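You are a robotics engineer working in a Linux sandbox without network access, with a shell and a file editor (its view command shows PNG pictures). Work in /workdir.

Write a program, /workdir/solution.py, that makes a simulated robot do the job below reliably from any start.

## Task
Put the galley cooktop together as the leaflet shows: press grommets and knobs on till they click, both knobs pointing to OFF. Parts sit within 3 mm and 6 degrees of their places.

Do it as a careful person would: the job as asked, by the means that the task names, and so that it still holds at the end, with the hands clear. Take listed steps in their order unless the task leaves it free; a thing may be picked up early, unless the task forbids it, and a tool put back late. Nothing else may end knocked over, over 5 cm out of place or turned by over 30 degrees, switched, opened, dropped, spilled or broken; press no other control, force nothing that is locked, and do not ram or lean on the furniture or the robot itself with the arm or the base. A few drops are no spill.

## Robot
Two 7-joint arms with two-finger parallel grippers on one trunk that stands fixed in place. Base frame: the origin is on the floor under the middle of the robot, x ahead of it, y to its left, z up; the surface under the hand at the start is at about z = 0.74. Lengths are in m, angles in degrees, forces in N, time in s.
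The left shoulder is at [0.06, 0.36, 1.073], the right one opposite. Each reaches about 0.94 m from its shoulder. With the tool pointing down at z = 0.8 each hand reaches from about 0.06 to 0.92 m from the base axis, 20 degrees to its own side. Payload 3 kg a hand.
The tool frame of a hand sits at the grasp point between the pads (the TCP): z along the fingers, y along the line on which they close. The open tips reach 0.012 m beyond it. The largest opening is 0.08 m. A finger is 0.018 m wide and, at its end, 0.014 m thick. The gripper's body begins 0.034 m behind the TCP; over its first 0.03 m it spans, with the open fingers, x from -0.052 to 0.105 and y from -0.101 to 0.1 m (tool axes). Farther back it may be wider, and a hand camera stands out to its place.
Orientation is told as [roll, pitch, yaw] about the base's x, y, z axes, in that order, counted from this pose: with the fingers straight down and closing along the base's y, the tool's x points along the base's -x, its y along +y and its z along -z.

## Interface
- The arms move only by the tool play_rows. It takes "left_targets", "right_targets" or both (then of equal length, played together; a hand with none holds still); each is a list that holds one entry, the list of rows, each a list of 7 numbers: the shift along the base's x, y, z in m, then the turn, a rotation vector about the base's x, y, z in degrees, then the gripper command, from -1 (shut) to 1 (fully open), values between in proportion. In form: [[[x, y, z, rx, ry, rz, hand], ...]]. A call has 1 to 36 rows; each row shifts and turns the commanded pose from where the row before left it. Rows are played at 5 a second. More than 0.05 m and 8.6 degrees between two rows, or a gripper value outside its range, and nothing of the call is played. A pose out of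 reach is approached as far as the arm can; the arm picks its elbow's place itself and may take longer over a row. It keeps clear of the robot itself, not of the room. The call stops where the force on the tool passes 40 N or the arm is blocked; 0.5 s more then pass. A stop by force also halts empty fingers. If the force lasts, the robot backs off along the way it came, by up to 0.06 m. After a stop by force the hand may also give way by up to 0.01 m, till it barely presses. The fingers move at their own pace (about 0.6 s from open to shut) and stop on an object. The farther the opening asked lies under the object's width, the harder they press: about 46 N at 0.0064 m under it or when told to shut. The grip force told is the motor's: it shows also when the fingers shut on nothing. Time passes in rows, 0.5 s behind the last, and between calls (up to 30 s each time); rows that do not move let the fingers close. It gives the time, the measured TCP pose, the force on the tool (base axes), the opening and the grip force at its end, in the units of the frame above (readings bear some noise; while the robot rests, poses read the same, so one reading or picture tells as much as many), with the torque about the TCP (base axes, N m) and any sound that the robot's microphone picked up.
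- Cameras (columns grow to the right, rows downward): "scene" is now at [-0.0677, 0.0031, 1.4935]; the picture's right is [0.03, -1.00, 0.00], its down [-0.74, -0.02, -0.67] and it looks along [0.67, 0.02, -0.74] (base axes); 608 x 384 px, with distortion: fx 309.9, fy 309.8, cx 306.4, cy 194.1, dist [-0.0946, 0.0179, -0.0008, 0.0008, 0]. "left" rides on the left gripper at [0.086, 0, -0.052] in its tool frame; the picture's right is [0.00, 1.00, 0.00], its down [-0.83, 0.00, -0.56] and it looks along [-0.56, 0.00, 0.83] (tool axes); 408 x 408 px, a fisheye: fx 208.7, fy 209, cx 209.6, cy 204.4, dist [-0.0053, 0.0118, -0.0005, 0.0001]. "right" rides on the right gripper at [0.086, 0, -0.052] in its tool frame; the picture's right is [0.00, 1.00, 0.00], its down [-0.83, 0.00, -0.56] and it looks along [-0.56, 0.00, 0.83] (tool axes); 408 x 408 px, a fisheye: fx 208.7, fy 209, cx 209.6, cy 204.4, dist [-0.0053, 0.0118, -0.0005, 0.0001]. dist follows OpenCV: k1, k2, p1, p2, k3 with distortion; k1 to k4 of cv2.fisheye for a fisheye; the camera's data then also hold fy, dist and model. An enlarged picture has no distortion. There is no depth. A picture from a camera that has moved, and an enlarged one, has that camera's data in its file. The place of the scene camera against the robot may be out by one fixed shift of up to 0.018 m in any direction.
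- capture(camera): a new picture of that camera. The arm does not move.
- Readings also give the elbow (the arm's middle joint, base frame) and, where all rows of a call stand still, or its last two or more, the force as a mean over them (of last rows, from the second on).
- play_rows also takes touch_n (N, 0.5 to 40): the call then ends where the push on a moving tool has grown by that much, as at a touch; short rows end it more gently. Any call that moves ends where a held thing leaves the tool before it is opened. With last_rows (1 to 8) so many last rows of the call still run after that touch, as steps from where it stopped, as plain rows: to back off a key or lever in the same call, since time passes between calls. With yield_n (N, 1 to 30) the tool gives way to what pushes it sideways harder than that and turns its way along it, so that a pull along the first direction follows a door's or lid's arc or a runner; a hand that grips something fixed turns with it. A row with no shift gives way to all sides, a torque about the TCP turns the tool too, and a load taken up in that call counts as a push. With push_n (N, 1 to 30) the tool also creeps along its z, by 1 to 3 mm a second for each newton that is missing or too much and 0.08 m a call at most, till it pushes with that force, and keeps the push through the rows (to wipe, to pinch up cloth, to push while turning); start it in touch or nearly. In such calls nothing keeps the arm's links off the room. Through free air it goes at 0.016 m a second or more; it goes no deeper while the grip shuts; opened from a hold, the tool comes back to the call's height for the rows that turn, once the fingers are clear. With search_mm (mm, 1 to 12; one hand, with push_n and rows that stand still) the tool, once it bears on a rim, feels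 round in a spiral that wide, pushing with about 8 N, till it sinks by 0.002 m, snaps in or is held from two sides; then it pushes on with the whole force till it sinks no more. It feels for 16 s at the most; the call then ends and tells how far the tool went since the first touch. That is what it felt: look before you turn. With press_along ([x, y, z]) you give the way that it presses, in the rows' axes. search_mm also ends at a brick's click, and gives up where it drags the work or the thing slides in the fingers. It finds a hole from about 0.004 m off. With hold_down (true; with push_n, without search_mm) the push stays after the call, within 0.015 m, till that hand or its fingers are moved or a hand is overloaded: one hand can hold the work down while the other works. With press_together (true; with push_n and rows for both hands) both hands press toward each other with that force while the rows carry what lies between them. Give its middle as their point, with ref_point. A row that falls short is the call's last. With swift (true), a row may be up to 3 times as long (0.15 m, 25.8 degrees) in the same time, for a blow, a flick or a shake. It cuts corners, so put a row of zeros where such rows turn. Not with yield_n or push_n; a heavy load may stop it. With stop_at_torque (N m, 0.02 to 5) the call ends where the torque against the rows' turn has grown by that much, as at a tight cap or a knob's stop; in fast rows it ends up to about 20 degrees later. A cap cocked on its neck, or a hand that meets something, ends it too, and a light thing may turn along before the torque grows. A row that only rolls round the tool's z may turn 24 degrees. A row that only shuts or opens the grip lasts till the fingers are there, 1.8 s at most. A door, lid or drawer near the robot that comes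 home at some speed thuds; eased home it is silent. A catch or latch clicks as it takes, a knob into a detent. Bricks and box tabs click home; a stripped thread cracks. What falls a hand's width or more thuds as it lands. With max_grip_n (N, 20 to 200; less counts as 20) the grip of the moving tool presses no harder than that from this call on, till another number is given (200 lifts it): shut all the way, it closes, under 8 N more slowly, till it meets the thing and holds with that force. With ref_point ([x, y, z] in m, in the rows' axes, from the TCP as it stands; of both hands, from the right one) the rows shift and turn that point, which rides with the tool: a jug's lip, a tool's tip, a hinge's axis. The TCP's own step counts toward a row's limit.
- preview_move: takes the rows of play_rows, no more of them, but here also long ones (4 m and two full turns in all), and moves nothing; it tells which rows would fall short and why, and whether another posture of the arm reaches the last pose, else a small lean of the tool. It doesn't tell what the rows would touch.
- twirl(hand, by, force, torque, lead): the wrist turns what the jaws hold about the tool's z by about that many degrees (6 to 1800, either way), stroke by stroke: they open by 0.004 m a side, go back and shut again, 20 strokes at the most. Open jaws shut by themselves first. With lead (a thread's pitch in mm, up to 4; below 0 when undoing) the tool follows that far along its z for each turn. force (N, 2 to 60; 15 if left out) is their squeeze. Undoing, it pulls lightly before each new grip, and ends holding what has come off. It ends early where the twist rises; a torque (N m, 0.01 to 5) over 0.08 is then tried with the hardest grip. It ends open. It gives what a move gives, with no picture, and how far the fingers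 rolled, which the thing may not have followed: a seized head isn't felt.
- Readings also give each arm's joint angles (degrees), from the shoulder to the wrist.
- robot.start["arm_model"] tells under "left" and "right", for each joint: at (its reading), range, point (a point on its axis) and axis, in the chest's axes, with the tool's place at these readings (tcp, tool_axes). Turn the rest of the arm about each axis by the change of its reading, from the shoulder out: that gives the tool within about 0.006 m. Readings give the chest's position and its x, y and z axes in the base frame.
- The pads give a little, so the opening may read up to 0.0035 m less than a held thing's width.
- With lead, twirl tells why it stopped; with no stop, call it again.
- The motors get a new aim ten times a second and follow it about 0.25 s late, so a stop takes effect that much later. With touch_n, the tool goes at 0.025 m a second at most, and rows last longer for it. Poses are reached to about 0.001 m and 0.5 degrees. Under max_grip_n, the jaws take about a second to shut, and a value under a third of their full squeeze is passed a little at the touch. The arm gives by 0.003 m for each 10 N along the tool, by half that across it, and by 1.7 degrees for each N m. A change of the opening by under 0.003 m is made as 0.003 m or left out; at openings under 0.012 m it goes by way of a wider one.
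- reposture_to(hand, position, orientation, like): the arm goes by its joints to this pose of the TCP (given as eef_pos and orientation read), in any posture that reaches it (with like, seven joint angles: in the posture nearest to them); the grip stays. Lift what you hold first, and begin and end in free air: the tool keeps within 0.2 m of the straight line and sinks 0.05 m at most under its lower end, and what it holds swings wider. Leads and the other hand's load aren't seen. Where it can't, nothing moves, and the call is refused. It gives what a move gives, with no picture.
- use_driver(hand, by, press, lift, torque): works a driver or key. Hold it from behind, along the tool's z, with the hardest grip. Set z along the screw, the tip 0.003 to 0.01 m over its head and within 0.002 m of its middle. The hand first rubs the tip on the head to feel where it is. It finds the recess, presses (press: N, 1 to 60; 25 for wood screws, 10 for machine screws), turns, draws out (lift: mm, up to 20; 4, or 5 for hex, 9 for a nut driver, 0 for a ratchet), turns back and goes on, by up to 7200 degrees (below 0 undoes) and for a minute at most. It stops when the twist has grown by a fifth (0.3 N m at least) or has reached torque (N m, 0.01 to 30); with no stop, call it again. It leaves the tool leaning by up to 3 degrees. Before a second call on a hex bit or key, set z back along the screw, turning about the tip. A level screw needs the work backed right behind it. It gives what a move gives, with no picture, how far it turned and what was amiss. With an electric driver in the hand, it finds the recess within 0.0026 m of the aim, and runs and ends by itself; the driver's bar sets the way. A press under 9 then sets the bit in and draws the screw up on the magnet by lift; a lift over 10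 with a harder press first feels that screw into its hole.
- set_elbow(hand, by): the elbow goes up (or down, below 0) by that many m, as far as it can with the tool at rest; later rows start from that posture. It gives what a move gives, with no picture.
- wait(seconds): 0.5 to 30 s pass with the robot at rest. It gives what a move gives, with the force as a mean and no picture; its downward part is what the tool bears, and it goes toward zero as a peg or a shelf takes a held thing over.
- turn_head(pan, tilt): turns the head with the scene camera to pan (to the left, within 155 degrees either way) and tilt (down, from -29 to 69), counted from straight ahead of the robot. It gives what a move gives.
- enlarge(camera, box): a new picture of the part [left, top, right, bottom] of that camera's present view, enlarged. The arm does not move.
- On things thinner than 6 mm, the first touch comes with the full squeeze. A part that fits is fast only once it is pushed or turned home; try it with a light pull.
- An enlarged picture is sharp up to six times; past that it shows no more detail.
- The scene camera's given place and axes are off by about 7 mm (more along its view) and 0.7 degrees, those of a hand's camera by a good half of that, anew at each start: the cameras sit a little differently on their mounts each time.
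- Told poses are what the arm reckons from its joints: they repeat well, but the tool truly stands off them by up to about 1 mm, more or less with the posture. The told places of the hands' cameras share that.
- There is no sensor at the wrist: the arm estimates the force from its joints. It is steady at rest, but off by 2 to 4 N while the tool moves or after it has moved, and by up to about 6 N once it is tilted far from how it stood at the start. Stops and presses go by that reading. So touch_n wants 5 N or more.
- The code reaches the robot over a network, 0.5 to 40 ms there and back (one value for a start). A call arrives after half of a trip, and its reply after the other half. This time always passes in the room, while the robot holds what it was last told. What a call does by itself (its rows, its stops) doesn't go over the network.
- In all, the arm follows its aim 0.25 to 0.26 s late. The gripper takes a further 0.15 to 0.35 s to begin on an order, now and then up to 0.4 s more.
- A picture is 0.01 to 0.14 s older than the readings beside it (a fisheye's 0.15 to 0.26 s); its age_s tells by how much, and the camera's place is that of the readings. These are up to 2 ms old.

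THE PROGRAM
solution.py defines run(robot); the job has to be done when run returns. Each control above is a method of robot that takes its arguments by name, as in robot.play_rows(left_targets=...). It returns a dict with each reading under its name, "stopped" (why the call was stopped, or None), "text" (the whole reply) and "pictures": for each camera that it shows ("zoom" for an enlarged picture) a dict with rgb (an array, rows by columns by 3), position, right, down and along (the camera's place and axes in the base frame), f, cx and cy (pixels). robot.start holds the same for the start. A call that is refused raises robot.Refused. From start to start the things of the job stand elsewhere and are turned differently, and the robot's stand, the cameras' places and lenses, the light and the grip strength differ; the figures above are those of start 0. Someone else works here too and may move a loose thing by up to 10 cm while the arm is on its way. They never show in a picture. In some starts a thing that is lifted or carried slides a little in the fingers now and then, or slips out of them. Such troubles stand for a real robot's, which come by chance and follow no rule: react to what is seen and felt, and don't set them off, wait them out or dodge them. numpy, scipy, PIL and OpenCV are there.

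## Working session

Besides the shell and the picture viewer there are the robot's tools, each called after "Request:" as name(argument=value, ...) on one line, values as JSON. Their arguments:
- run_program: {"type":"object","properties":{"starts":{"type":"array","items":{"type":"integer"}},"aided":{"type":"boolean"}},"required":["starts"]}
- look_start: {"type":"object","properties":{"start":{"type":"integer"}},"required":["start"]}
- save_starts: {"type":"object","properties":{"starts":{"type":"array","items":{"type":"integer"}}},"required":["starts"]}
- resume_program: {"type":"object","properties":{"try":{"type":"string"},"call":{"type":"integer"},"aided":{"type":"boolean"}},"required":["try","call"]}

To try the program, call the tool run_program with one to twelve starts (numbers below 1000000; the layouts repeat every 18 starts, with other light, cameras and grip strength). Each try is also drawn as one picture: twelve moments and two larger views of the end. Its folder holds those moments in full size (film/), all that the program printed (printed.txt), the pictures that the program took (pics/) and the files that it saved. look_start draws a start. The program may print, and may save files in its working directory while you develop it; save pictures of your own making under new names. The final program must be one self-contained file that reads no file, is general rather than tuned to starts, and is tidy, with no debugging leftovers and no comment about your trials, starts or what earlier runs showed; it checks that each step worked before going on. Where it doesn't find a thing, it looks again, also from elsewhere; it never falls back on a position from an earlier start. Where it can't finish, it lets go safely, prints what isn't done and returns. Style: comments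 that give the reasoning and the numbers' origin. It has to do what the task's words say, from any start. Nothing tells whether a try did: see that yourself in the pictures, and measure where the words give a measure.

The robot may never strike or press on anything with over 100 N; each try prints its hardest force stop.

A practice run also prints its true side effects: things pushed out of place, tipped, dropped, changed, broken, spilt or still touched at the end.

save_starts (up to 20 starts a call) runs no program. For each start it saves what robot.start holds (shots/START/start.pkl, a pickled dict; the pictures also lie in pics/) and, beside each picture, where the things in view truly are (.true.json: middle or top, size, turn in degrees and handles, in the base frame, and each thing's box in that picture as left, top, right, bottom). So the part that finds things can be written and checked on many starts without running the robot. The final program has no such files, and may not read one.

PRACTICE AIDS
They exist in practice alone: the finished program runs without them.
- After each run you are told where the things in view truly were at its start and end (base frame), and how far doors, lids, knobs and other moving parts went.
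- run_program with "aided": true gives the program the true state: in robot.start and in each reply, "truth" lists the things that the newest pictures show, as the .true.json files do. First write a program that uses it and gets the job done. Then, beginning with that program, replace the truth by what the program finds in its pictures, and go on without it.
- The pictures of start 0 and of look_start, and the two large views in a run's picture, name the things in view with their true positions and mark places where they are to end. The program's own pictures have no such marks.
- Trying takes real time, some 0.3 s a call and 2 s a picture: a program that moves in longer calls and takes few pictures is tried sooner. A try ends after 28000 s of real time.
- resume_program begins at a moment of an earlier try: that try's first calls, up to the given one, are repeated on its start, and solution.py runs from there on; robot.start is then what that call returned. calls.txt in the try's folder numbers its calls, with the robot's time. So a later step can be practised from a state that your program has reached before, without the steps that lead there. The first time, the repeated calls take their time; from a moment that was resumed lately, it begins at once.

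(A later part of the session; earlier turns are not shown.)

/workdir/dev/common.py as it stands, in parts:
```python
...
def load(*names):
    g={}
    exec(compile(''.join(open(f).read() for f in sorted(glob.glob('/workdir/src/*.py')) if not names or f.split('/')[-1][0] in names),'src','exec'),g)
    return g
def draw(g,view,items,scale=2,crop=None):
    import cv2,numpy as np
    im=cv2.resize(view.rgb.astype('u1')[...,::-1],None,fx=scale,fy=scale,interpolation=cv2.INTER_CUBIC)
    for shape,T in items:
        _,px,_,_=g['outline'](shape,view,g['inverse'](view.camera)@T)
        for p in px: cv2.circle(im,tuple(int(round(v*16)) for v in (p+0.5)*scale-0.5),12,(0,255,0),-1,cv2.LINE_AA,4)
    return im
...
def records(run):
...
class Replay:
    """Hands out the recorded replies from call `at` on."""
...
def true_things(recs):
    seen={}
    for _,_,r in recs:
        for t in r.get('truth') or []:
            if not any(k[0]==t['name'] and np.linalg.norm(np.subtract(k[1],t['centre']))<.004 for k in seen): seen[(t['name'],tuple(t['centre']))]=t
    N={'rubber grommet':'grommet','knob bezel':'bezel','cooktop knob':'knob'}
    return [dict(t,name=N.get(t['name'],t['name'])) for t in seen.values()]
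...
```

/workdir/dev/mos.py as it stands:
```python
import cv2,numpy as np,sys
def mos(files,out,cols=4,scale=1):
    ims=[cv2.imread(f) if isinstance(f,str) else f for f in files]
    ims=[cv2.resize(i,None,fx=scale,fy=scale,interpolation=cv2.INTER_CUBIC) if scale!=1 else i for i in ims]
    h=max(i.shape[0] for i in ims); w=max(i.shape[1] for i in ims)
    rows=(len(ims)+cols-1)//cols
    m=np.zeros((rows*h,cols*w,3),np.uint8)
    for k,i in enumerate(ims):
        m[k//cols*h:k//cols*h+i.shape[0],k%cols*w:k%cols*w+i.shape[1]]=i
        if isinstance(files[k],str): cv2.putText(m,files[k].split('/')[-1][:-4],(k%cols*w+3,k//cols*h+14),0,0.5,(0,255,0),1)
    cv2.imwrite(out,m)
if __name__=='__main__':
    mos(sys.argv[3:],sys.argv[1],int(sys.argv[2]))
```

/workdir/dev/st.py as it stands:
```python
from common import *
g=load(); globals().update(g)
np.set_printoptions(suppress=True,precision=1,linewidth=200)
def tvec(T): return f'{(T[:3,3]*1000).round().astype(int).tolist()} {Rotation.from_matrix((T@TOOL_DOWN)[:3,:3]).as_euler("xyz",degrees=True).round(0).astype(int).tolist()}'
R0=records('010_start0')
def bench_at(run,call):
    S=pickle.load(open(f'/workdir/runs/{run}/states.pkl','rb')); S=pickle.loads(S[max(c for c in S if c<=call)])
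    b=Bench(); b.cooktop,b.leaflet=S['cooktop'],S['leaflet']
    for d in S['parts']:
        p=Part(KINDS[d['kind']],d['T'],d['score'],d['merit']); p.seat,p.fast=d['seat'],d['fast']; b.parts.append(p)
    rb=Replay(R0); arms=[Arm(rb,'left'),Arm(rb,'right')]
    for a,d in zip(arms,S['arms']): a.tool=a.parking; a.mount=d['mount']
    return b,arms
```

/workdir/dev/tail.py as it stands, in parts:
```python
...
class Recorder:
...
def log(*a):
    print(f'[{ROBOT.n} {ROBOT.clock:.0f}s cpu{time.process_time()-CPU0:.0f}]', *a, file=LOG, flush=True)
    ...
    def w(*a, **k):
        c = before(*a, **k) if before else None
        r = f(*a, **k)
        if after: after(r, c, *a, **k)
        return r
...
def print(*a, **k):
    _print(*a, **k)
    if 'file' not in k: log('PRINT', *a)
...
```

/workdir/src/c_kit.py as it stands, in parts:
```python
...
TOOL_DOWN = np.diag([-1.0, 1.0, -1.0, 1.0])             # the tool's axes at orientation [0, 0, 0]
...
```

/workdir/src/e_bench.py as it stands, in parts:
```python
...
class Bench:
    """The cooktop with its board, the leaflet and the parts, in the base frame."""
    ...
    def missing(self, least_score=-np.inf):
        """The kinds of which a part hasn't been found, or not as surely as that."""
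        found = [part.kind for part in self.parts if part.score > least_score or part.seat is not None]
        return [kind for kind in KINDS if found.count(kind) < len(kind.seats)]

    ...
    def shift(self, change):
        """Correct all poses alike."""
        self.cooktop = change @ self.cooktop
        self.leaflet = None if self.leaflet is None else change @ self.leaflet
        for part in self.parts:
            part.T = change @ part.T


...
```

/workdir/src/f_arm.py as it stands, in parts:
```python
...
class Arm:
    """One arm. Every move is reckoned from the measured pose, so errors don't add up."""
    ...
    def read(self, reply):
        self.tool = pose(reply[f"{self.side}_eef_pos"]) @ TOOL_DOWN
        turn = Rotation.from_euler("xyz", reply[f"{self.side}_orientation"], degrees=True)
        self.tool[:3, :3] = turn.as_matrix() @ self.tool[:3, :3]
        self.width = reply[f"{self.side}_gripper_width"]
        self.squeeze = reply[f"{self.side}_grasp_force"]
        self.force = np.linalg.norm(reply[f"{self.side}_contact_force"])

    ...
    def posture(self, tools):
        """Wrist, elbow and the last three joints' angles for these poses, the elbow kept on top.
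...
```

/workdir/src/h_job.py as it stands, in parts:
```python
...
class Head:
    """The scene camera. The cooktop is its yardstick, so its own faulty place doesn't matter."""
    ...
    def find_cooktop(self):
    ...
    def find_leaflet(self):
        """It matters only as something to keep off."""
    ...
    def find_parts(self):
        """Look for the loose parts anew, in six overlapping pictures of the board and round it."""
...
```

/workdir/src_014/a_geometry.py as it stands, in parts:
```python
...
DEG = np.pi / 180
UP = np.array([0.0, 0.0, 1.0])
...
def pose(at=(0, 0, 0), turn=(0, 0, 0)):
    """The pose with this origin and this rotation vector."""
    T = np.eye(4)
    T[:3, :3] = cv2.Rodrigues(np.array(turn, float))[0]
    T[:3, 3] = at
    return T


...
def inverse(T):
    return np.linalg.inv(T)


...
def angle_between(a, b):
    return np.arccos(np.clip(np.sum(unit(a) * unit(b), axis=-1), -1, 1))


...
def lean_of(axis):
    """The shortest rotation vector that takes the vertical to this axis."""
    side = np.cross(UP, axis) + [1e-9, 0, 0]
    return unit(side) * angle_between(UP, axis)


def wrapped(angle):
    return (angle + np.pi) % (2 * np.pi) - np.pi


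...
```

```bash
cd /workdir/dev; cat > joints.py <<'EOF'
from st import *
run,side=sys.argv[1:3]; lo,hi=(map(int,sys.argv[3:5]) if len(sys.argv)>3 else (0,9999))
R=records(run); arm=Arm(Replay(R),side); last=None
for i,(n,kw,r) in enumerate(R):
    if f'{side}_joint angles' not in r or not lo<=i<=hi: continue
    q=np.array(r[f'{side}_joint angles'])
    if last is not None and abs(q-last).max()<8: continue
    last=q; arm.read(r); w,e,tw,be,ro=arm.posture(arm.tool[None])
    print(i,n[:4],tvec(arm.tool),'q',q.round().astype(int).tolist(),'elbow',(np.array(r[f'{side}_elbow'])*1000).round().astype(int).tolist(),'model',(e[0]*1000).round().astype(int).tolist(),int(tw[0]/DEG),int(be[0]/DEG),int(ro[0]/DEG))
EOF
python joints.py 016_start37 left; python joints.py 016_start37 right; python - <<'EOF'
from common import *
R=records('016_start37'); m=R[0][2]['arm_model']
for s in m:
    print(s, {k:(v if k!='joints' else None) for k,v in m[s].items()} if isinstance(m[s],dict) else m[s])
    for j in m[s].get('joints',[]): print(j)
EOF
```

```text
0 star [451, 302, 1010] [0, 0, 0] q [4, -22, 4, 152, 2, 50, 7] elbow [17, 357, 1397] model [18, 366, 1397] 0 50 8
1 play [360, 720, 1100] [0, 0, 0] q [-18, -17, -30, 130, -9, 65, -43] elbow [23, 391, 1396] model [59, 359, 1400] 0 64 -50
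15 play [410, 192, 868] [0, 0, -90] q [23, -2, 3, 158, -1, 24, -63] elbow [122, 329, 1392] model [123, 330, 1393] 0 24 -63
18 play [360, 720, 1100] [0, 0, 0] q [-19, -17, -29, 130, -9, 65, -43] elbow [24, 390, 1396] model [59, 359, 1400] 0 64 -50
40 play [322, -73, 799] [0, 0, -90] q [43, 24, 14, 135, -14, 23, -21] elbow [194, 209, 1330] model [163, 190, 1332] 0 22 -31
48 play [501, -12, 832] [0, 0, -60] q [32, 27, 8, 121, -7, 33, -15] elbow [236, 236, 1319] model [224, 222, 1320] 0 32 -19
61 play [361, 720, 1100] [0, 0, 0] q [-21, -16, -27, 130, -8, 65, -44] elbow [28, 389, 1397] model [60, 360, 1400] 0 64 -50
79 play [580, -74, 827] [11, 25, 152] q [31, 37, 10, 116, 10, 1, -183] elbow [273, 217, 1275] model [244, 166, 1261] 11 11 -174
80 play [520, -163, 796] [0, 30, 129] q [47, 44, 2, 111, 0, -5, -183] elbow [249, 155, 1243] model [283, 174, 1224] 36 8 134
90 play [653, 155, 888] [-13, 16, 88] q [-55, 83, 84, 116, -90, 61, -209] elbow [306, 573, 1102] model [249, 292, 1331] 32 20 81
0 star [605, -117, 1024] [0, 0, 0] q [19, 11, 5, 112, -1, 58, 25] elbow [190, -307, 1368] model [189, -303, 1368] 0 57 24
2 play [360, -720, 1100] [0, 0, 0] q [-18, -17, -30, 130, -9, 65, -43] elbow [24, -391, 1396] model [59, -359, 1400] 0 64 -50
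20 play [411, 33, 867] [0, 0, 90] q [32, 16, 16, 132, -8, 33, -36] elbow [188, -254, 1354] model [170, -237, 1355] 0 32 -41
26 play [439, -318, 791] [15, -16, 7] q [-40, 23, 49, 148, 107, -2, -111] elbow [234, -423, 1342] model [253, -419, 1331] 73 -21 48
28 play [359, -720, 1100] [0, 0, 0] q [-72, -16, 20, 131, 6, 64, -55] elbow [83, -339, 1398] model [59, -358, 1400] 0 64 -49
65 play [574, -229, 801] [0, 0, 30] q [-22, 31, 34, 129, -35, 30, 9] elbow [282, -402, 1309] model [263, -308, 1324] 0 24 -15
67 play [360, -719, 1100] [0, 0, 0] q [-72, -16, 20, 130, 6, 65, -56] elbow [83, -340, 1398] model [59, -359, 1400] 0 64 -50
95 play [521, -162, 796] [0, 30, 129] q [-18, 35, 47, 131, -83, 54, -36] elbow [294, -373, 1301] model [242, -266, 1328] 64 33 -43
110 play [506, 36, 829] [0, -60, 150] q [-23, 83, 69, 91, -20, 76, -106] elbow [382, -415, 1080] model [319, -227, 1221] 46 87 -145
116 play [360, -720, 1101] [0, 0, 0] q [-102, -23, 47, 130, 18, 66, -64] elbow [135, -302, 1386] model [58, -357, 1400] 0 63 -49
130 play [439, -318, 791] [16, -17, 7] q [-60, 34, 64, 161, 43, -16, -57] elbow [225, -502, 1316] model [254, -419, 1330] 69 -22 43
137 play [444, -313, 788] [9, 17, 92] q [-8, 16, 16, 148, -39, 34, -47] elbow [227, -360, 1354] model [222, -333, 1356] 31 31 -52
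147 play [348, 125, 830] [0, 0, 77] q [29, 29, 30, 123, -26, 34, 0] elbow [230, -221, 1314] model [167, -181, 1325] 0 31 -17
160 play [344, 130, 846] [0, 51, 167] q [52, 29, 21, 121, -79, 62, -37] elbow [174, -168, 1312] model [131, -153, 1316] 71 54 -39
170 play [385, 2, 828] [0, -40, 120] q [-37, 57, 64, 141, -31, 20, -72] elbow [331, -473, 1217] model [198, -245, 1346] 70 42 -141
177 play [360, -721, 1100] [0, 0, 0] q [-153, 43, 116, 128, -39, 77, -19] elbow [-74, -513, 1328] model [58, -358, 1400] 0 63 -50
188 play [256, -292, 803] [0, 30, 15] q [-104, -1, 122, 169, 4, 41, 0] elbow [139, -330, 1388] model [141, -334, 1389] 2 40 0
194 play [256, -293, 773] [0, 30, 15] q [-107, -13, 133, 167, 25, 37, -15] elbow [155, -255, 1367] model [180, -320, 1374] 3 33 0
198 play [386, 105, 835] [0, 30, 90] q [-87, -45, 141, 100, 11, 70, -39] elbow [96, -90, 1253] model [189, -141, 1278] 15 70 -21
206 play [361, -721, 1100] [0, 0, 0] q [-94, -19, 40, 130, 14, 66, -61] elbow [115, -319, 1392] model [61, -361, 1400] 0 64 -50
left {'at': [4.16, -22.15, 4.32, 151.51, 2.11, 50.52, 6.79], 'range': [[-164.0, 164.0], [-99.0, 99.0], [-164.0, 164.0], [6.0, 174.0], [-164.0, 164.0], [-33.0, 179.0], [-209.0, 119.0]], 'point': [[0.06, 0.36, 0.0], [0.06, 0.36, 0.0], [-0.0588, 0.3686, 0.2927], [0.0167, 0.3569, 0.3237], [0.3629, 0.3124, 0.1436], [0.3629, 0.3124, 0.1436], [0.4505, 0.302, 0.0368]], 'axis': [[0.0, 0.0, -1.0], [0.0726, 0.9974, 0.0], [0.376, -0.0274, -0.9262], [0.1419, 0.9895, 0.0284], [-0.7672, 0.0918, 0.6348], [0.1187, 0.9929, -0.0001], [-0.0012, 0.0002, 1.0]], 'slides': [False, False, False, False, False, False, False], 'tcp': [0.4506, 0.3019, -0.0632], 'tool_axes': [[-1.0, 0.0004, -0.0012], [0.0004, 1.0, -0.0002], [0.0012, -0.0002, -1.0]]}
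right {'at': [19.31, 10.95, 4.95, 111.62, -1.11, 57.53, 24.77], 'range': [[-164.0, 164.0], [-99.0, 99.0], [-164.0, 164.0], [6.0, 174.0], [-164.0, 164.0], [-33.0, 179.0], [-209.0, 119.0]], 'point': [[0.06, -0.36, 0.0], [0.06, -0.36, 0.0], [0.1167, -0.3401, 0.3102], [0.1905, -0.3067, 0.2946], [0.5254, -0.1539, 0.1577], [0.5254, -0.1539, 0.1577], [0.6052, -0.1171, 0.0506]], 'axis': [[0.0, 0.0, 1.0], [-0.3307, 0.9437, 0.0], [0.1793, 0.0628, 0.9818], [-0.4094, 0.9122, 0.0164], [0.7655, 0.3533, -0.5377], [-0.419, 0.908, 0.0001], [-0.0009, -0.0003, -1.0]], 'slides': [False, False, False, False, False, False, False], 'tcp': [0.6051, -0.1171, -0.0494], 'tool_axes': [[-1.0, 0.0, 0.0009], [0.0, 1.0, -0.0003], [-0.0009, -0.0003, -1.0]]}
```

```bash
cd /workdir/dev; cat > T <<'EOF'
#!/bin/bash
# T RUN [before] [after] : the log round each trouble
W=${W:-210} /workdir/dev/L $1 | grep -B${2:-4} -A${3:-4} 'PRINT [LTGI][^h]\|FORCED\|force on\|lowered False'
EOF
chmod +x T; for s in 36 44 45; do echo "=== $s"; ./T 016_start$s 4 4; done
```

```text
=== 36
[156 203s] gripped 0.0427 38.3 off [-0.3,0.5,-0.5]
[159 207s] load True score 1.50 w 0.0427 shift [0,-0.5,-0.2] turn [0.3,0.4,0.1]
[160 207s] drift [-0.2,0,0.3] -0.19
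[163 214s] ! {'push_n': 8,'search_mm': 4,'press_along': [0,0,-1]} it sank and bears again,or is held from two sides 
[163 214s] lowered False off [-0.5,-0.5,5.7]
[167 216s] load True score 1.18 w 0.0423 shift [-3.1,0.4,5] turn [0,0.3,0]
[170 217s] load True score 1.49 w 0.0423 shift [0.1,-0.3,-0.2] turn [0,0,0.1]
[171 217s] drift [-0.2,0.1,0.5] -0.14
[173 220s] lowered True off [0,0.4,-0.3]
--
[240 300s] look True score 0.88 pan support mid[718.3,247.8,772.4] tilt0 moved [0,0.1,-0.3]
[242 300s] plan pan support mid[718.3,247.8,772.4] tilt0 left cost -0.8 seat 0 grasp [705.1,273.5,798] rpy[0,0,-63] place [642.9,90.9,846] rpy[0,0,-90]
[245 306s] gripped 0.0056 37.9 off [-0.3,0.4,0.6]
[247 308s] ! {} the held thing left the tool 
[247 308s] PRINT Looking round again: the pan support slipped out of the left hand.
[260 314s] plan pan support mid[717.6,257.7,772.3] tilt0 left cost 1.8 seat 0 grasp [703.2,282.8,797.8] rpy[0,0,-60] place [642.9,90.9,846] rpy[0,0,-90]
[263 322s] look True score 0.92 pan support mid[716.4,258.5,772.3] tilt0 moved [-1.2,0.8,0]
[265 322s] plan pan support mid[716.4,258.5,772.3] tilt0 left cost -0.8 seat 0 grasp [702,283.7,797.7] rpy[0,0,-60] place [642.9,90.9,846] rpy[0,0,-90]
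[268 328s] gripped 0.0053 37.3 off [0,-0.1,-0.7]
--
[318 384s] plan bezel mid[555.6,-339.8,753.4] tilt0 right cost 3.4 seat 1 grasp [555.6,-339.8,762.1] rpy[0,0,15] place [524.7,-79.9,810.1] rpy[0,0,30]
[321 388s] look True score 1.47 bezel mid[554.2,-338.1,753.1] tilt0 moved [-1.4,1.7,-0.3]
[321 388s] plan bezel mid[554.2,-338.1,753.1] tilt0 None
[321 388s] plan bezel mid[554.2,-338.1,753.1] tilt0 None
[321 388s] PRINT Looking round again: there is no way to take the bezel.
[332 394s] plan bezel mid[555.3,-339.7,753.6] tilt0 right cost 4.7 seat 1 grasp [555.4,-339.7,762.4] rpy[0,0,15] place [524.7,-79.9,810.1] rpy[0,0,30]
[335 402s] look True score 1.49 bezel mid[554.4,-338.5,753.2] tilt0 moved [-0.9,1.2,-0.5]
[337 402s] plan bezel mid[554.4,-338.5,753.2] tilt0 right cost 2.6 seat 1 grasp [554.5,-338.5,761.9] rpy[0,0,15] place [524.7,-79.9,810.1] rpy[0,0,30]
[340 406s] gripped 0.0423 37.7 off [-0.3,-0.1,1.1]
=== 44
[6 8s] cooktop [442.5,-16.9,797] [0,0,1]
[17 45s] PRINT Trying from elsewhere: the left camera doesn't show the pads and the cooktop clearly.
[21 48s] calibrated left mount [3.5,1.8,14.5] [0.2,0.2,-0.1] cooktop [459.3,-20.5,796.4] [0,0,0]
[26 57s] calibrated right mount [-1.9,-0.4,-2] [0.1,0.2,0] cooktop [459.5,-19.7,797.6] [0,0,0.1]
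[28 57s] plan grommet mid[455.7,-460.4,750.8] tilt180 right cost 7.4 seat None grasp [455.6,-463.9,755.6] rpy[0,40,-91] place [522.3,-21.7,813.5] rpy[0,-30,150]
[31 65s] look True score 1.26 grommet mid[457.6,-459.2,749.3] tilt180 moved [1.9,1.2,-1.5]
--
[76 125s] lowered True off [-0.1,-0.4,0.2]
[79 127s] look True score 1.13 grommet mid[548.3,2.1,799.8] tilt0 moved [0.6,-0.6,3]
[79 127s] offset 3.1 mm 0.0 deg
[79 127s] press grommet mid[548.8,4.5,798] tilt0
[83 140s] ! {'touch_n': 7} the force on the tool changed by as much as was asked snap 
[86 141s] plan grommet mid[355.9,-416.2,758] tilt0 right cost 4.5 seat 3 grasp [356,-416.2,771] rpy[0,0,14] place [433.9,-44.6,811] rpy[0,0,60]
[89 144s] look True score 1.03 grommet mid[353.9,-413.2,758.5] tilt0 moved [-2.1,3,0.6]
[91 144s] plan grommet mid[353.9,-413.2,758.5] tilt0 right cost 3.1 seat 3 grasp [353.9,-413.2,771.5] rpy[0,0,15] place [433.9,-44.6,811] rpy[0,0,60]
[94 149s] gripped 0.0164 4.8 off [0.8,-0.6,0.2]
--
[151 199s] press grommet mid[433.7,119.3,798] tilt0
[155 205s] ! {'push_n': 30,'press_along': [0,0,-1]} None snap 
[158 206s] plan small burner crown mid[511.9,-269.9,759.5] tilt0 right cost 0.3 seat 0 grasp [511.9,-269.9,773] rpy[0,0,74] place [491.5,-102.1,823] rpy[0,0,45]
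[161 210s] look False score -2.92 small burner crown mid[511.9,-269.9,759.5] tilt0 moved [0,0,0]
[161 210s] PRINT Looking round again: the small burner crown isn't where it was seen.
[172 214s] plan small burner crown mid[530.5,-223.7,759.5] tilt0 right cost 2.3 seat 0 grasp [530.5,-223.7,773] rpy[0,0,105] place [491.5,-102.1,823] rpy[0,0,45]
[175 233s] look True score 1.08 small burner crown mid[531.1,-224.1,759.8] tilt0 moved [0.6,-0.3,0.2]
[177 233s] plan small burner crown mid[531.1,-224.1,759.8] tilt0 right cost -0.4 seat 0 grasp [531.1,-224.1,773.3] rpy[0,0,105] place [491.5,-102.1,823] rpy[0,0,45]
[180 238s] gripped 0.0434 34.3 off [0.7,0.3,-0.5]
--
[213 267s] look True score 1.12 large burner disc mid[585.1,-345.4,756.9] tilt0 moved [-0.9,1.6,0.3]
[215 267s] plan large burner disc mid[585.1,-345.4,756.9] tilt0 right cost 1.5 seat 0 grasp [585.1,-345.4,767.9] rpy[0,0,15] place [491.3,61.9,832.5] rpy[0,0,60]
[218 272s] gripped 0.057 33.9 off [0.8,0.3,0.6]
[220 274s] ! {} the held thing left the tool 
[220 274s] PRINT Looking round again: the large burner disc slipped out of the right hand.
[233 281s] plan large burner disc mid[593.7,-243.9,756.9] tilt0 right cost 4.2 seat 0 grasp [593.7,-243.9,767.9] rpy[0,0,90] place [491.3,61.9,832.5] rpy[0,0,60]
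[236 296s] look True score 1.20 large burner disc mid[594.4,-243.4,756.8] tilt0 moved [0.7,0.5,-0.1]
[238 296s] plan large burner disc mid[594.4,-243.4,756.8] tilt0 right cost 1.7 seat 0 grasp [594.4,-243.4,767.8] rpy[0,0,90] place [491.3,61.9,832.5] rpy[0,0,60]
[241 301s] gripped 0.0572 33.5 off [0.4,-0.1,0]
--
[392 466s] ! {'push_n': 8,'search_mm': 4,'press_along': [0,0,-1]} it sank and bears again,or is held from two sides 
[392 466s] lowered True off [2.5,0.1,4.1]
[395 469s] look True score 1.52 knob mid[375.1,41.1,821.2] tilt0 moved [2.2,0.2,3.9]
[395 469s] offset 4.4 mm 2.3 deg
[395 469s] PRINT Looking round again: the knob doesn't sit right.
[406 475s] plan knob mid[375.1,41.1,821.2] tilt0 left cost 2.0 seat 0 grasp [375,41.2,835.2] rpy[0,0,2] place [373.3,39.8,833] rpy[0,0,0]
[409 502s] look True score 0.67 knob mid[373.4,38.7,819.5] tilt0 moved [-1.6,-2.4,-1.7]
[411 502s] plan knob mid[373.4,38.7,819.5] tilt0 left cost -1.5 seat 0 grasp [373.5,38.7,833.5] rpy[0,0,2] place [373.3,39.8,833] rpy[0,0,0]
[414 509s] gripped 0.0112 34.0 off [-0.1,0.2,-0.2]
--
[420 513s] lowered True off [-0.1,-0.7,1.9]
[423 515s] look True score 0.80 knob mid[373,38.3,819.5] tilt0 moved [0.1,-0.5,1.3]
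[423 515s] offset 1.4 mm 0.6 deg
[423 515s] press knob mid[373.3,39.8,819] tilt0
[427 522s] ! {'push_n': 30,'press_along': [0,0,-1]} the force on the tool passed its limit at 40 N (the readings are from after the stop) snap 
[429 529s] PRINT The cooktop is put together.
[429 529s] end
=== 45
[76 110s] drift [0.5,0.6,0.5] 0.02
[78 113s] lowered True off [0.7,-0.3,3.5]
[81 116s] look True score 1.23 grommet mid[745.5,-10.3,800.9] tilt23 moved [-4.3,-0.8,2.7]
[81 116s] offset 5.2 mm 23.4 deg
[81 116s] PRINT Looking round again: the grommet doesn't sit right.
[92 122s] plan grommet mid[740.3,-10.4,806.5] tilt23 left cost 3.0 seat 1 grasp [735.4,-11.6,818.5] rpy[0,-23,14] place [634.8,269,810.8] rpy[0,0,-30]
[95 150s] look True score 1.41 grommet mid[748.7,-7.5,801.7] tilt23 moved [8.3,2.9,-4.8]
[97 150s] plan grommet mid[748.7,-7.5,801.7] tilt23 left cost 0.6 seat 1 grasp [743.7,-8.7,813.7] rpy[0,-23,15] place [634.8,269,810.8] rpy[0,0,-30]
[100 154s] gripped 0.0164 6.8 off [-0.2,-1.8,0.7]
```

```bash
cd /workdir/dev; for s in 48 53 46 47; do echo "=== $s"; ./T 016_start$s 3 4; done; grep -h '!' ../runs/016_start4[467]/log.txt | grep -v "snap $\|preview" | cut -c1-220
```

```text
=== 48
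[189 278s] plan large burner crown mid[786,-252.4,759.5] tilt0 right cost 1.5 seat 0 grasp [784.7,-251.7,772.8] rpy[0,10,150] place [690.6,111,822.8] rpy[0,10,-165]
[192 282s] gripped 0.0569 43.6 off [-0.2,-0.7,-0.3]
[194 284s] ! {} the held thing left the tool 
[194 284s] PRINT Looking round again: the large burner crown slipped out of the right hand.
[207 292s] plan large burner crown mid[782.2,-262.5,759.9] tilt0 right cost 4.1 seat 0 grasp [781.2,-261.4,773.2] rpy[0,10,135] place [690.6,111,822.8] rpy[0,10,-165]
[210 328s] look True score 1.39 large burner crown mid[783.9,-261.3,759.4] tilt0 moved [1.7,1.2,-0.5]
[212 328s] plan large burner crown mid[783.9,-261.3,759.4] tilt0 right cost 1.5 seat 0 grasp [782.8,-260.2,772.8] rpy[0,10,135] place [690.6,111,822.8] rpy[0,10,-165]
[215 332s] gripped 0.0572 43.5 off [0.6,-0.8,0.1]
=== 53
[195 290s] look True score 1.50 grommet mid[385.7,219.5,799.9] tilt0 moved [0.3,0,0.8]
[195 290s] offset 0.9 mm 0.0 deg
[195 290s] press grommet mid[385.6,219.4,798.3] tilt0
[198 293s] ! {'touch_n': 7} the force on the tool changed by as much as was asked snap 
[201 294s] plan small burner crown mid[424.8,-154.8,759.8] tilt0 left cost 0.1 seat 0 grasp [424.8,-154.8,773.3] rpy[0,0,-74] place [442.2,-2.3,823.3] rpy[0,0,-60]
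[204 297s] look True score 1.72 small burner crown mid[426.4,-154.8,759.9] tilt0 moved [1.6,0,0]
[206 297s] plan small burner crown mid[426.4,-154.8,759.9] tilt0 left cost -0.8 seat 0 grasp [426.4,-154.8,773.4] rpy[0,0,-75] place [442.2,-2.3,823.3] rpy[0,0,-60]
[209 302s] gripped 0.0429 38.6 off [-0.4,0.7,0.3]
--
[216 312s] lowered True off [-0.2,-0.2,-0.3]
[219 314s] look True score 1.06 small burner crown mid[443.3,-2.7,808.7] tilt0 moved [-0.2,-0.5,-1.3]
[219 314s] offset 1.4 mm 0.0 deg
[219 314s] PRINT Looking round again: a part is missing.
 missing ['large burner crown']
[240 360s] by hand 
[242 360s] plan large burner crown mid[597.4,-214.3,754.7] tilt26 right cost 1.0 seat 0 grasp [603.3,-214.4,766.8] rpy[0,26,-1] place [442.9,161.7,823.3] rpy[0,0,75]
[245 366s] look True score 1.19 large burner crown mid[596.9,-213.4,755] tilt26 moved [-0.4,0.9,0.3]
--
[390 530s] look True score 1.86 knob mid[243.6,97.2,758.9] tilt22 moved [-1.2,0.3,-0.4]
[392 530s] plan knob mid[243.6,97.2,758.9] tilt22 left cost 9.0 seat 0 grasp [241.3,97.3,775.6] rpy[-1,-2,1] place [328.9,140.1,835.7] rpy[0,20,0]
[394 532s] ! {} the arm was blocked (arm near the robot's body) 
[395 534s] PRINT Looking round again: the left arm was held up on its way.
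[406 539s] plan knob mid[244.7,96.9,759.5] tilt23 right cost 3.3 seat 0 grasp [239.3,96.3,772.4] rpy[0,23,-175] place [324.8,140.2,833.3] rpy[0,0,180]
[409 556s] look True score 1.88 knob mid[242.3,96.4,758.8] tilt22 moved [-2.4,-0.5,-0.7]
[411 556s] plan knob mid[242.3,96.4,758.8] tilt22 right cost 0.6 seat 0 grasp [237.1,96.4,771.8] rpy[1,22,-178] place [324.8,140.2,833.3] rpy[0,0,180]
[414 560s] gripped 0.011 39.2 off [0.4,0.8,0.1]
=== 46
[55 105s] look True score 1.48 grommet mid[571.8,97,805.2] tilt0 moved [0.5,-1.9,-0.5]
[57 105s] plan grommet mid[507.9,-66.7,757.6] tilt0 right cost 1.3 seat 2 grasp [507.9,-66.7,770.6] rpy[0,0,75] place [599.6,-10.8,810.9] rpy[0,0,60]
[60 109s] look False score -1.64 grommet mid[507.9,-66.7,757.6] tilt0 moved [0,0,0]
[60 109s] PRINT Looking round again: the grommet isn't where it was seen.
[71 115s] plan grommet mid[595.5,-51,757.7] tilt88 right cost 6.0 seat None grasp [595.5,-56.2,765.6] rpy[1,-15,87] place [450.1,126.6,814.9] rpy[0,0,77]
[74 151s] look True score 1.22 grommet mid[595.4,-51.6,757] tilt90 moved [-0.1,-0.6,-0.7]
[76 151s] plan grommet mid[595.4,-51.6,757] tilt90 right cost 4.3 seat None grasp [595,-57.6,766] rpy[0,0,86] place [449.4,123.7,814.9] rpy[0,0,77]
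[79 156s] gripped 0.0164 2.6 off [0,-0.5,-0.1]
--
[345 427s] gripped 0.0426 30.9 off [-0.5,1,-0.1]
[348 430s] load True score 1.11 w 0.0426 shift [1.5,-0.2,-0.4] turn [0,0.1,0.1]
[349 430s] drift [-1.4,-0.4,0.3] 0.36
[351 433s] ! {'touch_n': 7} the force on the tool passed its limit at 40 N (the readings are from after the stop) 
[351 433s] lowered True off [0.3,-0.4,0.2]
[354 436s] look True score 1.26 bezel mid[424.2,189,801] tilt0 moved [0.4,-0.3,-0.2]
[354 436s] offset 0.5 mm 0.0 deg
[356 436s] plan knob mid[384.5,-104.9,762] tilt1 left cost 0.5 seat 1 grasp [384.7,-105,776] rpy[-1,0,-130] place [424.5,69.7,832.9] rpy[0,0,180]
--
[397 474s] look True score 1.91 knob mid[425.4,187,820.9] tilt0 moved [0.7,-0.6,2]
[397 474s] offset 2.2 mm 0.5 deg
[397 474s] press knob mid[425.1,189.7,818.9] tilt0
[400 477s] ! {'touch_n': 7} the force on the tool changed by as much as was asked snap 
[402 484s] PRINT The cooktop is put together.
[402 484s] end
=== 47
[386 462s] look True score 1.95 knob mid[325.3,139.5,820.9] tilt0 moved [-0.2,0.1,1.6]
[386 462s] offset 1.7 mm 0.2 deg
[386 462s] press knob mid[324.3,139.9,819] tilt0
[390 466s] ! {'push_n': 30,'press_along': [0,0,-1]} the force on the tool passed its limit at 40 N (the readings are from after the stop) snap 
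[392 473s] PRINT The cooktop is put together.
[392 473s] end
[220 274s cpu81]    ! play_rows {} the held thing left the tool  
[367 435s cpu111]    ! play_rows {'push_n': 8, 'search_mm': 4, 'press_along': [0, 0, -1]} it sank and bears again, or is held from two sides  
[392 466s cpu115]    ! play_rows {'push_n': 8, 'search_mm': 4, 'press_along': [0, 0, -1]} it sank and bears again, or is held from two sides  
[235 319s cpu99]    ! play_rows {'push_n': 8, 'search_mm': 4, 'press_along': [0, 0, -1]} it sank and bears again, or is held from two sides  
[294 377s cpu104]    ! play_rows {'push_n': 8, 'search_mm': 4, 'press_along': [0, 0, -1]} it sank and bears again, or is held from two sides  
[351 433s cpu114]    ! play_rows {'touch_n': 7} the force on the tool passed its limit at 40 N (the readings are from after the stop)  
[138 207s cpu68]    ! play_rows {'push_n': 8, 'search_mm': 4, 'press_along': [0, 0, -1]} it sank and bears again, or is held from two sides  
[283 342s cpu78]    ! play_rows {'push_n': 8, 'search_mm': 4, 'press_along': [0, 0, -1]} it sank and bears again, or is held from two sides  
```

```bash
cd /workdir/dev; export OMP_NUM_THREADS=1; cat > t3.py <<'EOF'
from st import *
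import re,collections
def light(run):
    out=[]
    with open(f'/workdir/runs/{run}/rec.pkl','rb') as f:
        while True:
            try: n,kw,r=pickle.load(f)
            except EOFError: break
            out.append((n,kw,r))
    return out
A={s:Arm(Replay(R0),s) for s in('left','right')}
rows=[]
for d in sorted(glob.glob('/workdir/runs/01[46]_*')):
    R=light(os.path.basename(d))
    for s,arm in A.items():
        last=None
        for i,(n,kw,r) in enumerate(R):
            if f'{s}_joint angles' not in r: continue
            q=np.array(r[f'{s}_joint angles'])
            if last is not None and abs(q-last).max()<10: continue
            last=q; arm.read(r); T=arm.tool; w,e,tw,be,ro=arm.posture(T[None])
            lean=lean_of(-T[:3,2]); lv=pose(turn=-lean)@T@TOOL_DOWN; x,y,_=w[0]-arm.shoulder
            rl=arm.sign*(np.arctan2(lv[1,0],lv[0,0])-np.arctan2(y,x)); rl=wrapped(rl+45*DEG)-45*DEG
            rows.append((np.linalg.norm(lean)/DEG,q[6],rl/DEG,ro[0]/DEG,q[4],tw[0]/DEG,q[5],be[0]/DEG,q[2],q[0]))
rows=np.array(rows); W=lambda a:(a+180)%360-180
for lo,hi in((0,5),(5,25),(25,45),(45,70)):
    r=rows[(rows[:,0]>=lo)&(rows[:,0]<hi)]
    print(lo,hi,len(r),'level',np.percentile(W(r[:,1]-r[:,2]),[0,5,50,95,100]),'model',np.percentile(W(r[:,1]-r[:,3]),[0,5,50,95,100]))
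print(rows[(abs(rows[:,1]+45)>125)|(abs(W(rows[:,1]-rows[:,3]))>50)].round())
S=collections.defaultdict(list)
for f in glob.glob('/workdir/runs/01[46]_*/log.txt'):
    kind=None; srch=False
    for l in open(f):
        m=re.search(r'\] +plan (.*?) mid',l)
        if m: kind=m.group(1).split()[-1]
        if 'search_mm' in l: srch=True
        m=re.search(r'lowered (\w+) off \[(.*)\]',l)
        if m: S[kind,srch].append(float(m.group(2).split(',')[2])); srch=False
for k in sorted(S): print(k,sorted(S[k]))
EOF
python t3.py
```

```text
0 5 607 level [-46.3 -24.6   4.3  29.3  47.3] model [-47.  -23.2   4.3  29.4  47.5]
5 25 140 level [-85.3 -61.5   3.4  47.3  75.2] model [-159.5  -32.4    2.    35.2   73.6]
25 45 298 level [-82.4 -19.2  25.6  45.   76.6] model [-38.7 -14.3   8.8  26.7 171.2]
45 70 42 level [-77.  -56.4   2.7  62.4  69.5] model [-30.5  -3.8   2.3  23.5  39. ]
[[  30.   84.  127.   77.   45.   58.   21.   28.   18.    5.]
 [  34.  102.   88.   67.  -22.   39.   57.   63.   67.    8.]
 [  34.  100.   88.   67.  -20.   39.   56.   63.   65.    9.]
 [  34.  100.   88.   68.  -19.   38.   57.   63.   65.   10.]
 [  52. -171.  124. -171.  -76.   75.   55.   54.    3.   50.]
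 [  60. -198.   92. -199.  -79.   79.   63.   62.    3.   59.]
 [  10.   86.   73.   58.  -22.   17.   34.   33.   46.   -6.]
 [   0.   96.   75.   74.  -30.    1.   32.   28.   39.    3.]
 [   0. -209. -222. -222.  -36.    0.   66.   61.   36.   29.]
 [  10. -196. -209. -216.  -23.    9.   34.   32.   28.    5.]
 [  10. -188. -198. -201.  -24.    4.   47.   45.   26.   24.]
 [  10.  -29.    9.   26.   53.   17.   -4.   -6.    8.    6.]
 [   9.  -38.    5.   31.   56.   26.   -9.   -9.   24.  -11.]
 [ 114.   27. -128. -150. -160.   20.  113. -111.    5.   52.]
 [  87.   54.  -58. -111. -125.   57.   82.  -90.    7.   59.]
 [  42.   60.  -13. -110.  -97.   89.   26.  -36.   -5.   57.]
 [  88.   54.  -58. -112. -124.   57.   81.  -90.    1.   66.]
 [  42.   60.  -14. -111.  -96.   90.   23.  -37.  -15.   67.]
 [  88.   56.  -58. -111. -123.   57.   79.  -90.   -8.   74.]
 [  43.   63.  -13. -108.  -95.   87.   19.  -37.  -27.   78.]
 [  12.  -19.  -54.  -93.  -62.   40.   18.   12.   50.   -2.]
 [   8.  107.   83.   68.  -39.   16.   27.   22.   51.    4.]
 [  10.  118.  121.   99.   -3.   24.   19.   21.   27.   30.]
 [  10.  112.  123.  103.   10.   22.   21.   22.   16.   42.]
 [  27. -183. -164. -174.   10.   11.    1.   12.   10.   31.]
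 [  30. -183. -191.  134.    0.   37.   -5.    9.    2.   47.]
 [  21. -209.  110.   81.  -90.   32.   61.   21.   84.  -55.]
 [  22. -111.  -26.   48.  107.   74.   -2.  -21.   49.  -40.]
 [  23.  -57.  -26.   43.   43.   69.  -16.  -23.   64.  -60.]
 [  40.  -72.  -80. -142.  -31.   71.   20.   42.   64.  -37.]
 [  30.   83.  104.   76.   26.   41.   43.   47.   15.    3.]
 [  30. -178. -168. -144.   25.   26.   13.   14.  -21.   32.]
 [  20. -176. -166. -158.   23.   10.   28.   27.  -21.   30.]
 [  12.   -8.   14.   45.   44.   31.    7.    8.  -32.   69.]
 [  23.   87.   85.   72.   -8.   25.   61.   63.   34.   43.]]
('bezel', False) [-0.5, -0.4, -0.4, -0.4, -0.3, -0.3, -0.3, -0.3, 0.0, 0.1, 0.1, 0.1, 0.2, 0.2, 0.3, 0.3, 0.3, 0.4, 0.4, 0.4, 0.6, 1.6]
('crown', False) [-1.0, -0.9, -0.7, -0.6, -0.6, -0.6, -0.5, -0.5, -0.5, -0.4, -0.4, -0.3, -0.3, -0.3, -0.3, -0.2, -0.1, -0.0, -0.0, -0.0, 0.4]
('crown', True) [-0.3, -0.1, -0.0, -0.0, 5.7]
('disc', False) [-0.2, 0.0, 0.1, 0.2, 0.2, 0.2, 0.3, 0.4, 0.4, 0.4, 0.5, 0.5, 0.6, 0.6, 0.6, 0.6, 0.7, 0.7, 0.7, 0.9, 1.1, 1.3, 1.5, 1.6, 1.8, 2.1]
('grommet', False) [-3.1, -2.0, -1.6, -1.6, -1.4, -1.2, -1.2, -1.1, -1.0, -1.0, -1.0, -0.9, -0.9, -0.9, -0.8, -0.8, -0.8, -0.7, -0.7, -0.6, -0.6, -0.6, -0.5, -0.5, -0.4, -0.3, -0.3, -0.3, -0.2, 0.0, 0.0, 0.0, 0.1, 0.1, 0.1, 0.2, 0.2, 0.2, 0.2, 0.2, 0.2, 0.3, 0.3, 0.3, 0.4, 0.4, 0.5, 0.6, 0.6, 0.6, 0.7, 0.7, 0.8, 0.8, 0.8, 0.9, 0.9, 0.9, 0.9, 0.9, 0.9, 1.0, 1.1, 1.4, 1.4, 3.5]
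('grommet', True) [-1.9, -1.6, -1.5, -1.3, -0.8, 0.7]
('knob', False) [-0.5, -0.4, 0.4, 0.4, 1.3, 1.5, 1.5, 1.5, 1.7, 1.8, 1.9, 1.9, 2.0, 2.3, 2.6, 2.8, 3.1, 5.4, 5.4, 6.1, 8.3, 8.4, 8.5, 8.6, 9.2, 9.2, 9.3, 22.5, 22.6, 26.2]
('knob', True) [0.2, 1.7, 2.1, 2.2, 2.5, 3.8, 4.1]
('support', False) [-1.8, -1.2, -1.1, -0.9, -0.9, -0.9, -0.8, -0.7, -0.7, -0.7, -0.6, -0.6, -0.6, -0.5, -0.5, -0.3, -0.2, 4.3]
('support', True) [-1.0, -0.9, -0.8, -0.5, 2.3, 2.8, 2.8, 4.0]
```

```bash
cd /workdir/dev; export OMP_NUM_THREADS=1; head -45 ../runs/016_start53/log.txt | cut -c1-150; cat show.py; cat mos.py
```

```text
[6 9s cpu2] cooktop [432.5, 74.3, 797.0] [0.0, 0.0, -0.8]
[7 9s cpu2] leaflet [694.6, 132.1, 740.3] [0.0, -0.0, 7.1]
[13 9s cpu105] parts 
      pan support mid[371.1, 422.7, 772.1] tilt0 merit205 
      pan support mid[561.1, 396.0, 772.3] tilt0 merit205 
      bezel mid[372.8, -358.8, 751.5] tilt21 merit65 
      knob mid[267.1, 92.9, 758.7] tilt23 merit59 
      small burner crown mid[444.6, -160.5, 759.5] tilt0 merit51 
      knob mid[292.1, -253.4, 762.1] tilt1 merit48 
      grommet mid[578.5, -345.3, 758.3] tilt0 merit47 
      small burner disc mid[262.8, -351.5, 755.9] tilt15 merit46 
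      grommet mid[383.6, -206.6, 758.0] tilt0 merit44 
      grommet mid[323.0, -319.7, 758.2] tilt0 merit38 
      bezel mid[267.0, 189.3, 765.7] tilt65 merit29 
      large burner disc mid[604.8, -82.6, 756.4] tilt0 merit25 
      grommet mid[464.3, -374.9, 748.6] tilt84 merit3 
   missing ['large burner crown']
[17 46s cpu105] calibrated left mount [-2.2, 3.4, -7.5] [0.3, -0.5, 0.1] cooktop [410.3, 80.1, 797.4] [-0.0, -0.0, -0.2]
[22 56s cpu106] calibrated right mount [2.9, -2.1, 2.3] [0.2, 0.2, 0.1] cooktop [410.7, 79.5, 797.2] [0.0, -0.0, -0.3]
[62 140s cpu148] by hand 
      pan support mid[345.9, 427.7, 772.5] tilt0 merit205 
      pan support mid[536.2, 402.7, 772.7] tilt0 merit205 
      bezel mid[354.9, -353.8, 751.9] tilt21 merit65 
      knob mid[245.0, 96.9, 759.0] tilt23 merit59 
      small burner crown mid[424.8, -154.8, 759.8] tilt0 merit51 
      knob mid[273.2, -249.1, 762.5] tilt1 merit48 
      grommet mid[560.4, -338.4, 758.7] tilt0 merit47 
      small burner disc mid[244.8, -347.6, 756.2] tilt15 merit46 
      grommet mid[364.3, -201.5, 758.4] tilt0 merit44 
      grommet mid[304.7, -315.2, 758.5] tilt0 merit38 
      bezel mid[244.0, 193.3, 766.1] tilt65 merit29 
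      large burner disc mid[584.3, -75.5, 756.7] tilt0 merit25 
      grommet mid[446.3, -368.9, 748.8] tilt89 merit9 
   missing ['large burner crown']
[62 140s cpu148] == advance
[65 144s cpu149]  plan grommet mid[446.3, -368.9, 748.8] tilt89 merit9 right cost 18.0 seat None grasp [443.8, -374.0, 758.2] rpy[0.0, -29.0, 64.0] pl
[68 148s cpu149]   look True score 1.23 grommet mid[447.4, -369.8, 748.4] tilt90 merit9 moved [1.1, -1.0, -0.4]
[70 148s cpu150]  plan grommet mid[447.4, -369.8, 748.4] tilt90 merit9 right cost 1.6 seat None grasp [445.7, -373.5, 757.4] rpy[0.0, -0.0, 65.0] plac
[73 150s cpu150]   look True score 1.24 grommet mid[448.4, -369.4, 748.6] tilt90 merit9 moved [1.0, 0.5, 0.2]
[75 150s cpu151]  plan grommet mid[448.4, -369.4, 748.6] tilt90 merit9 right cost 0.3 seat None grasp [446.7, -373.0, 757.6] rpy[0.0, -0.0, 65.0] plac
[78 155s cpu151]   gripped 0.0156 2.2 off [0.2, 0.3, 0.4]
[84 163s cpu152]   look True score 0.89 grommet mid[349.8, 79.8, 805.4] tilt90 merit9 moved [-0.5, -0.0, -0.3]
[84 163s cpu152] == advance
[87 171s cpu152]  plan grommet mid[349.8, 79.8, 805.4] tilt90 merit9 left cost 9.8 seat None grasp [349.7, 72.3, 814.2] rpy[0.0, 40.0, -91.0] place [4
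[90 176s cpu153]   look True score 1.22 grommet mid[350.8, 80.8, 805.7] tilt90 merit9 moved [1.1, 1.1, 0.3]
"""show.py RUN call call ... : mosaic of the pictures of these calls"""
from common import *
R=records(sys.argv[1]); ims=[]
off=int(os.environ.get('OFF',0))
for c in sys.argv[2:]:
    for k,p in R[int(c)-off][2]['pictures'].items():
        im=p['rgb'][...,::-1].copy(); cv2.putText(im,f'{c} {k}',(4,16),0,.5,(0,255,0),1); ims.append(im)
mos(ims,'m.png',min(3,len(ims)))
import cv2,numpy as np,sys
def mos(files,out,cols=4,scale=1):
    ims=[cv2.imread(f) if isinstance(f,str) else f for f in files]
    ims=[cv2.resize(i,None,fx=scale,fy=scale,interpolation=cv2.INTER_CUBIC) if scale!=1 else i for i in ims]
    h=max(i.shape[0] for i in ims); w=max(i.shape[1] for i in ims)
    rows=(len(ims)+cols-1)//cols
    m=np.zeros((rows*h,cols*w,3),np.uint8)
    for k,i in enumerate(ims):
        m[k//cols*h:k//cols*h+i.shape[0],k%cols*w:k%cols*w+i.shape[1]]=i
        if isinstance(files[k],str): cv2.putText(m,files[k].split('/')[-1][:-4],(k%cols*w+3,k//cols*h+14),0,0.5,(0,255,0),1)
    cv2.imwrite(out,m)
if __name__=='__main__':
    mos(sys.argv[3:],sys.argv[1],int(sys.argv[2]))
```

```bash
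cd /workdir/dev; export OMP_NUM_THREADS=1; cat > survey2.py <<'EOF'
"""survey2.py RUN ...: the first survey of full runs, replayed"""
from common import *
from multiprocessing import Pool
g=load(); globals().update(g)
np.set_printoptions(suppress=True,precision=1,linewidth=200)
def one(run):
    R=records(run); tr=true_things(R[:14]); B=np.array([t for t in tr if t['name']=='cooktop body'][0]['centre'][:2]+[.797])
    at=[i for i,r in enumerate(R) if r[0]=='turn_head'][0]-1
    rb=Replay(R,at); b=Bench(); h=Head(rb,b); h.find_cooktop(); h.find_leaflet(); b.shift(pose(B)@inverse(b.cooktop))
    seen=[]; ims=[]; sp=g['spot_parts']; ep=g['explain_patch']
    tried=[]
    def ep2(k,v,px,*a):
        p=ep(k,v,px,*a); tried.append((v,px,p))
        if p: seen.append((p,v))
        return p
    g['explain_patch']=ep2; t0=time.process_time(); h.find_parts(); dt=time.process_time()-t0; g['explain_patch']=ep
    for v in dict.fromkeys(v for v,_,_ in tried):
        im=draw(g,v,[(q.kind.shape,q.T) for q,w in seen if w is v],1); ims.append(im)
        for w,px,p in tried:
            if w is v and p is None: cv2.circle(im,px.astype(int),5,(255,0,255),2)
    out=[f'{run} {dt:.0f}s tried {len(tried)} missing {[k.name for k in b.missing()]}']; sc=[]
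    for q,v in seen:
        t=min(tr,key=lambda t:np.linalg.norm(q.middle-t['centre'])+(t['name']!=q.kind.name)*.01); e=(q.middle-t['centre'])*1000; tilt=round(angle_between(q.T[:3,2],UP)/DEG)
        ok=t['name']==q.kind.name and np.linalg.norm(e)<12 and abs(tilt-t['tilt'])<16
        if ok: sc.append((q.kind.name,q.score))
        if not ok or VERB: out.append(f"     {'KEPT' if q in b.parts else 'drop'} {q.kind.name} / {t['name']} at {((np.array(t['centre'])-B)*1000).round()} err {e} tilt {tilt}/{t['tilt']} merit {q.merit*1000:.0f} score {q.score:.2f}")
    mos(ims,f'sv_{run.split("start")[1]}.png',3)
    return '\n'.join(out),sc
VERB='v' in sys.argv
runs=[os.path.basename(d) for a in sys.argv[1:] for d in sorted(glob.glob(f'/workdir/runs/{a}'))]
S={}
for run,(o,sc) in zip(runs,Pool(2).imap(one,runs)):
    print(o,flush=True)
    for k,s in sc: S.setdefault(k,[]).append(s)
if len(runs)>3:
    for k,s in S.items(): print(k,len(s),np.percentile(s,[0,10,50,90,100]).round(2).tolist())
EOF
python survey2.py v 016_start53
```

```text
016_start53 38s tried 20 missing ['large burner crown']
     KEPT grommet / grommet at [-105. -395.  -38.] err [ 1.  -0.6 -1.2] tilt 0/0 merit 36 score 0.82
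     KEPT grommet / grommet at [ -45. -282.  -39.] err [-0.1  0.5  0.1] tilt 0/0 merit 44 score 1.02
     KEPT knob / knob at [-136. -330.  -35.] err [-0.   0.6  0.4] tilt 1/0 merit 48 score 0.83
     KEPT small burner crown / small burner crown at [  15. -235.  -38.] err [-0.   0.5  0.9] tilt 0/0 merit 51 score 1.06
     KEPT bezel / bezel at [-160. -433.  -47.] err [-0.7  1.   0.9] tilt 16/17 merit 47 score 0.67
     KEPT bezel / bezel at [ -54. -434.  -45.] err [ 0.1  0.2 -0.4] tilt 21/21 merit 64 score 1.03
     KEPT small burner disc / small burner disc at [  15. -325.  -41.] err [-0.1  0.2  0.4] tilt 0/0 merit 45 score 1.23
     KEPT grommet / grommet at [  39. -449.  -49.] err [-1.1  0.3  0.5] tilt 84/90 merit 3 score 0.06
     KEPT grommet / grommet at [ 152. -418.  -39.] err [-0.3  0.3  0.2] tilt 0/0 merit 47 score 1.11
     KEPT large burner disc / large burner disc at [ 174. -155.  -41.] err [0.4 0.4 0.6] tilt 0/0 merit 26 score 1.48
     KEPT pan support / pan support at [-66. 348. -25.] err [-0.1 -0.4  0.2] tilt 0/0 merit 205 score 0.79
     KEPT pan support / pan support at [125. 324. -25.] err [-0.6 -0.5  0.3] tilt 0/0 merit 205 score 1.64
     KEPT knob / knob at [-166.   16.  -39.] err [0.4 0.4 0.7] tilt 23/22 merit 59 score 1.00
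     drop grommet / grommet at [  39. -449.  -49.] err [-1.1  0.2  0.5] tilt 84/90 merit 3 score 0.06
```

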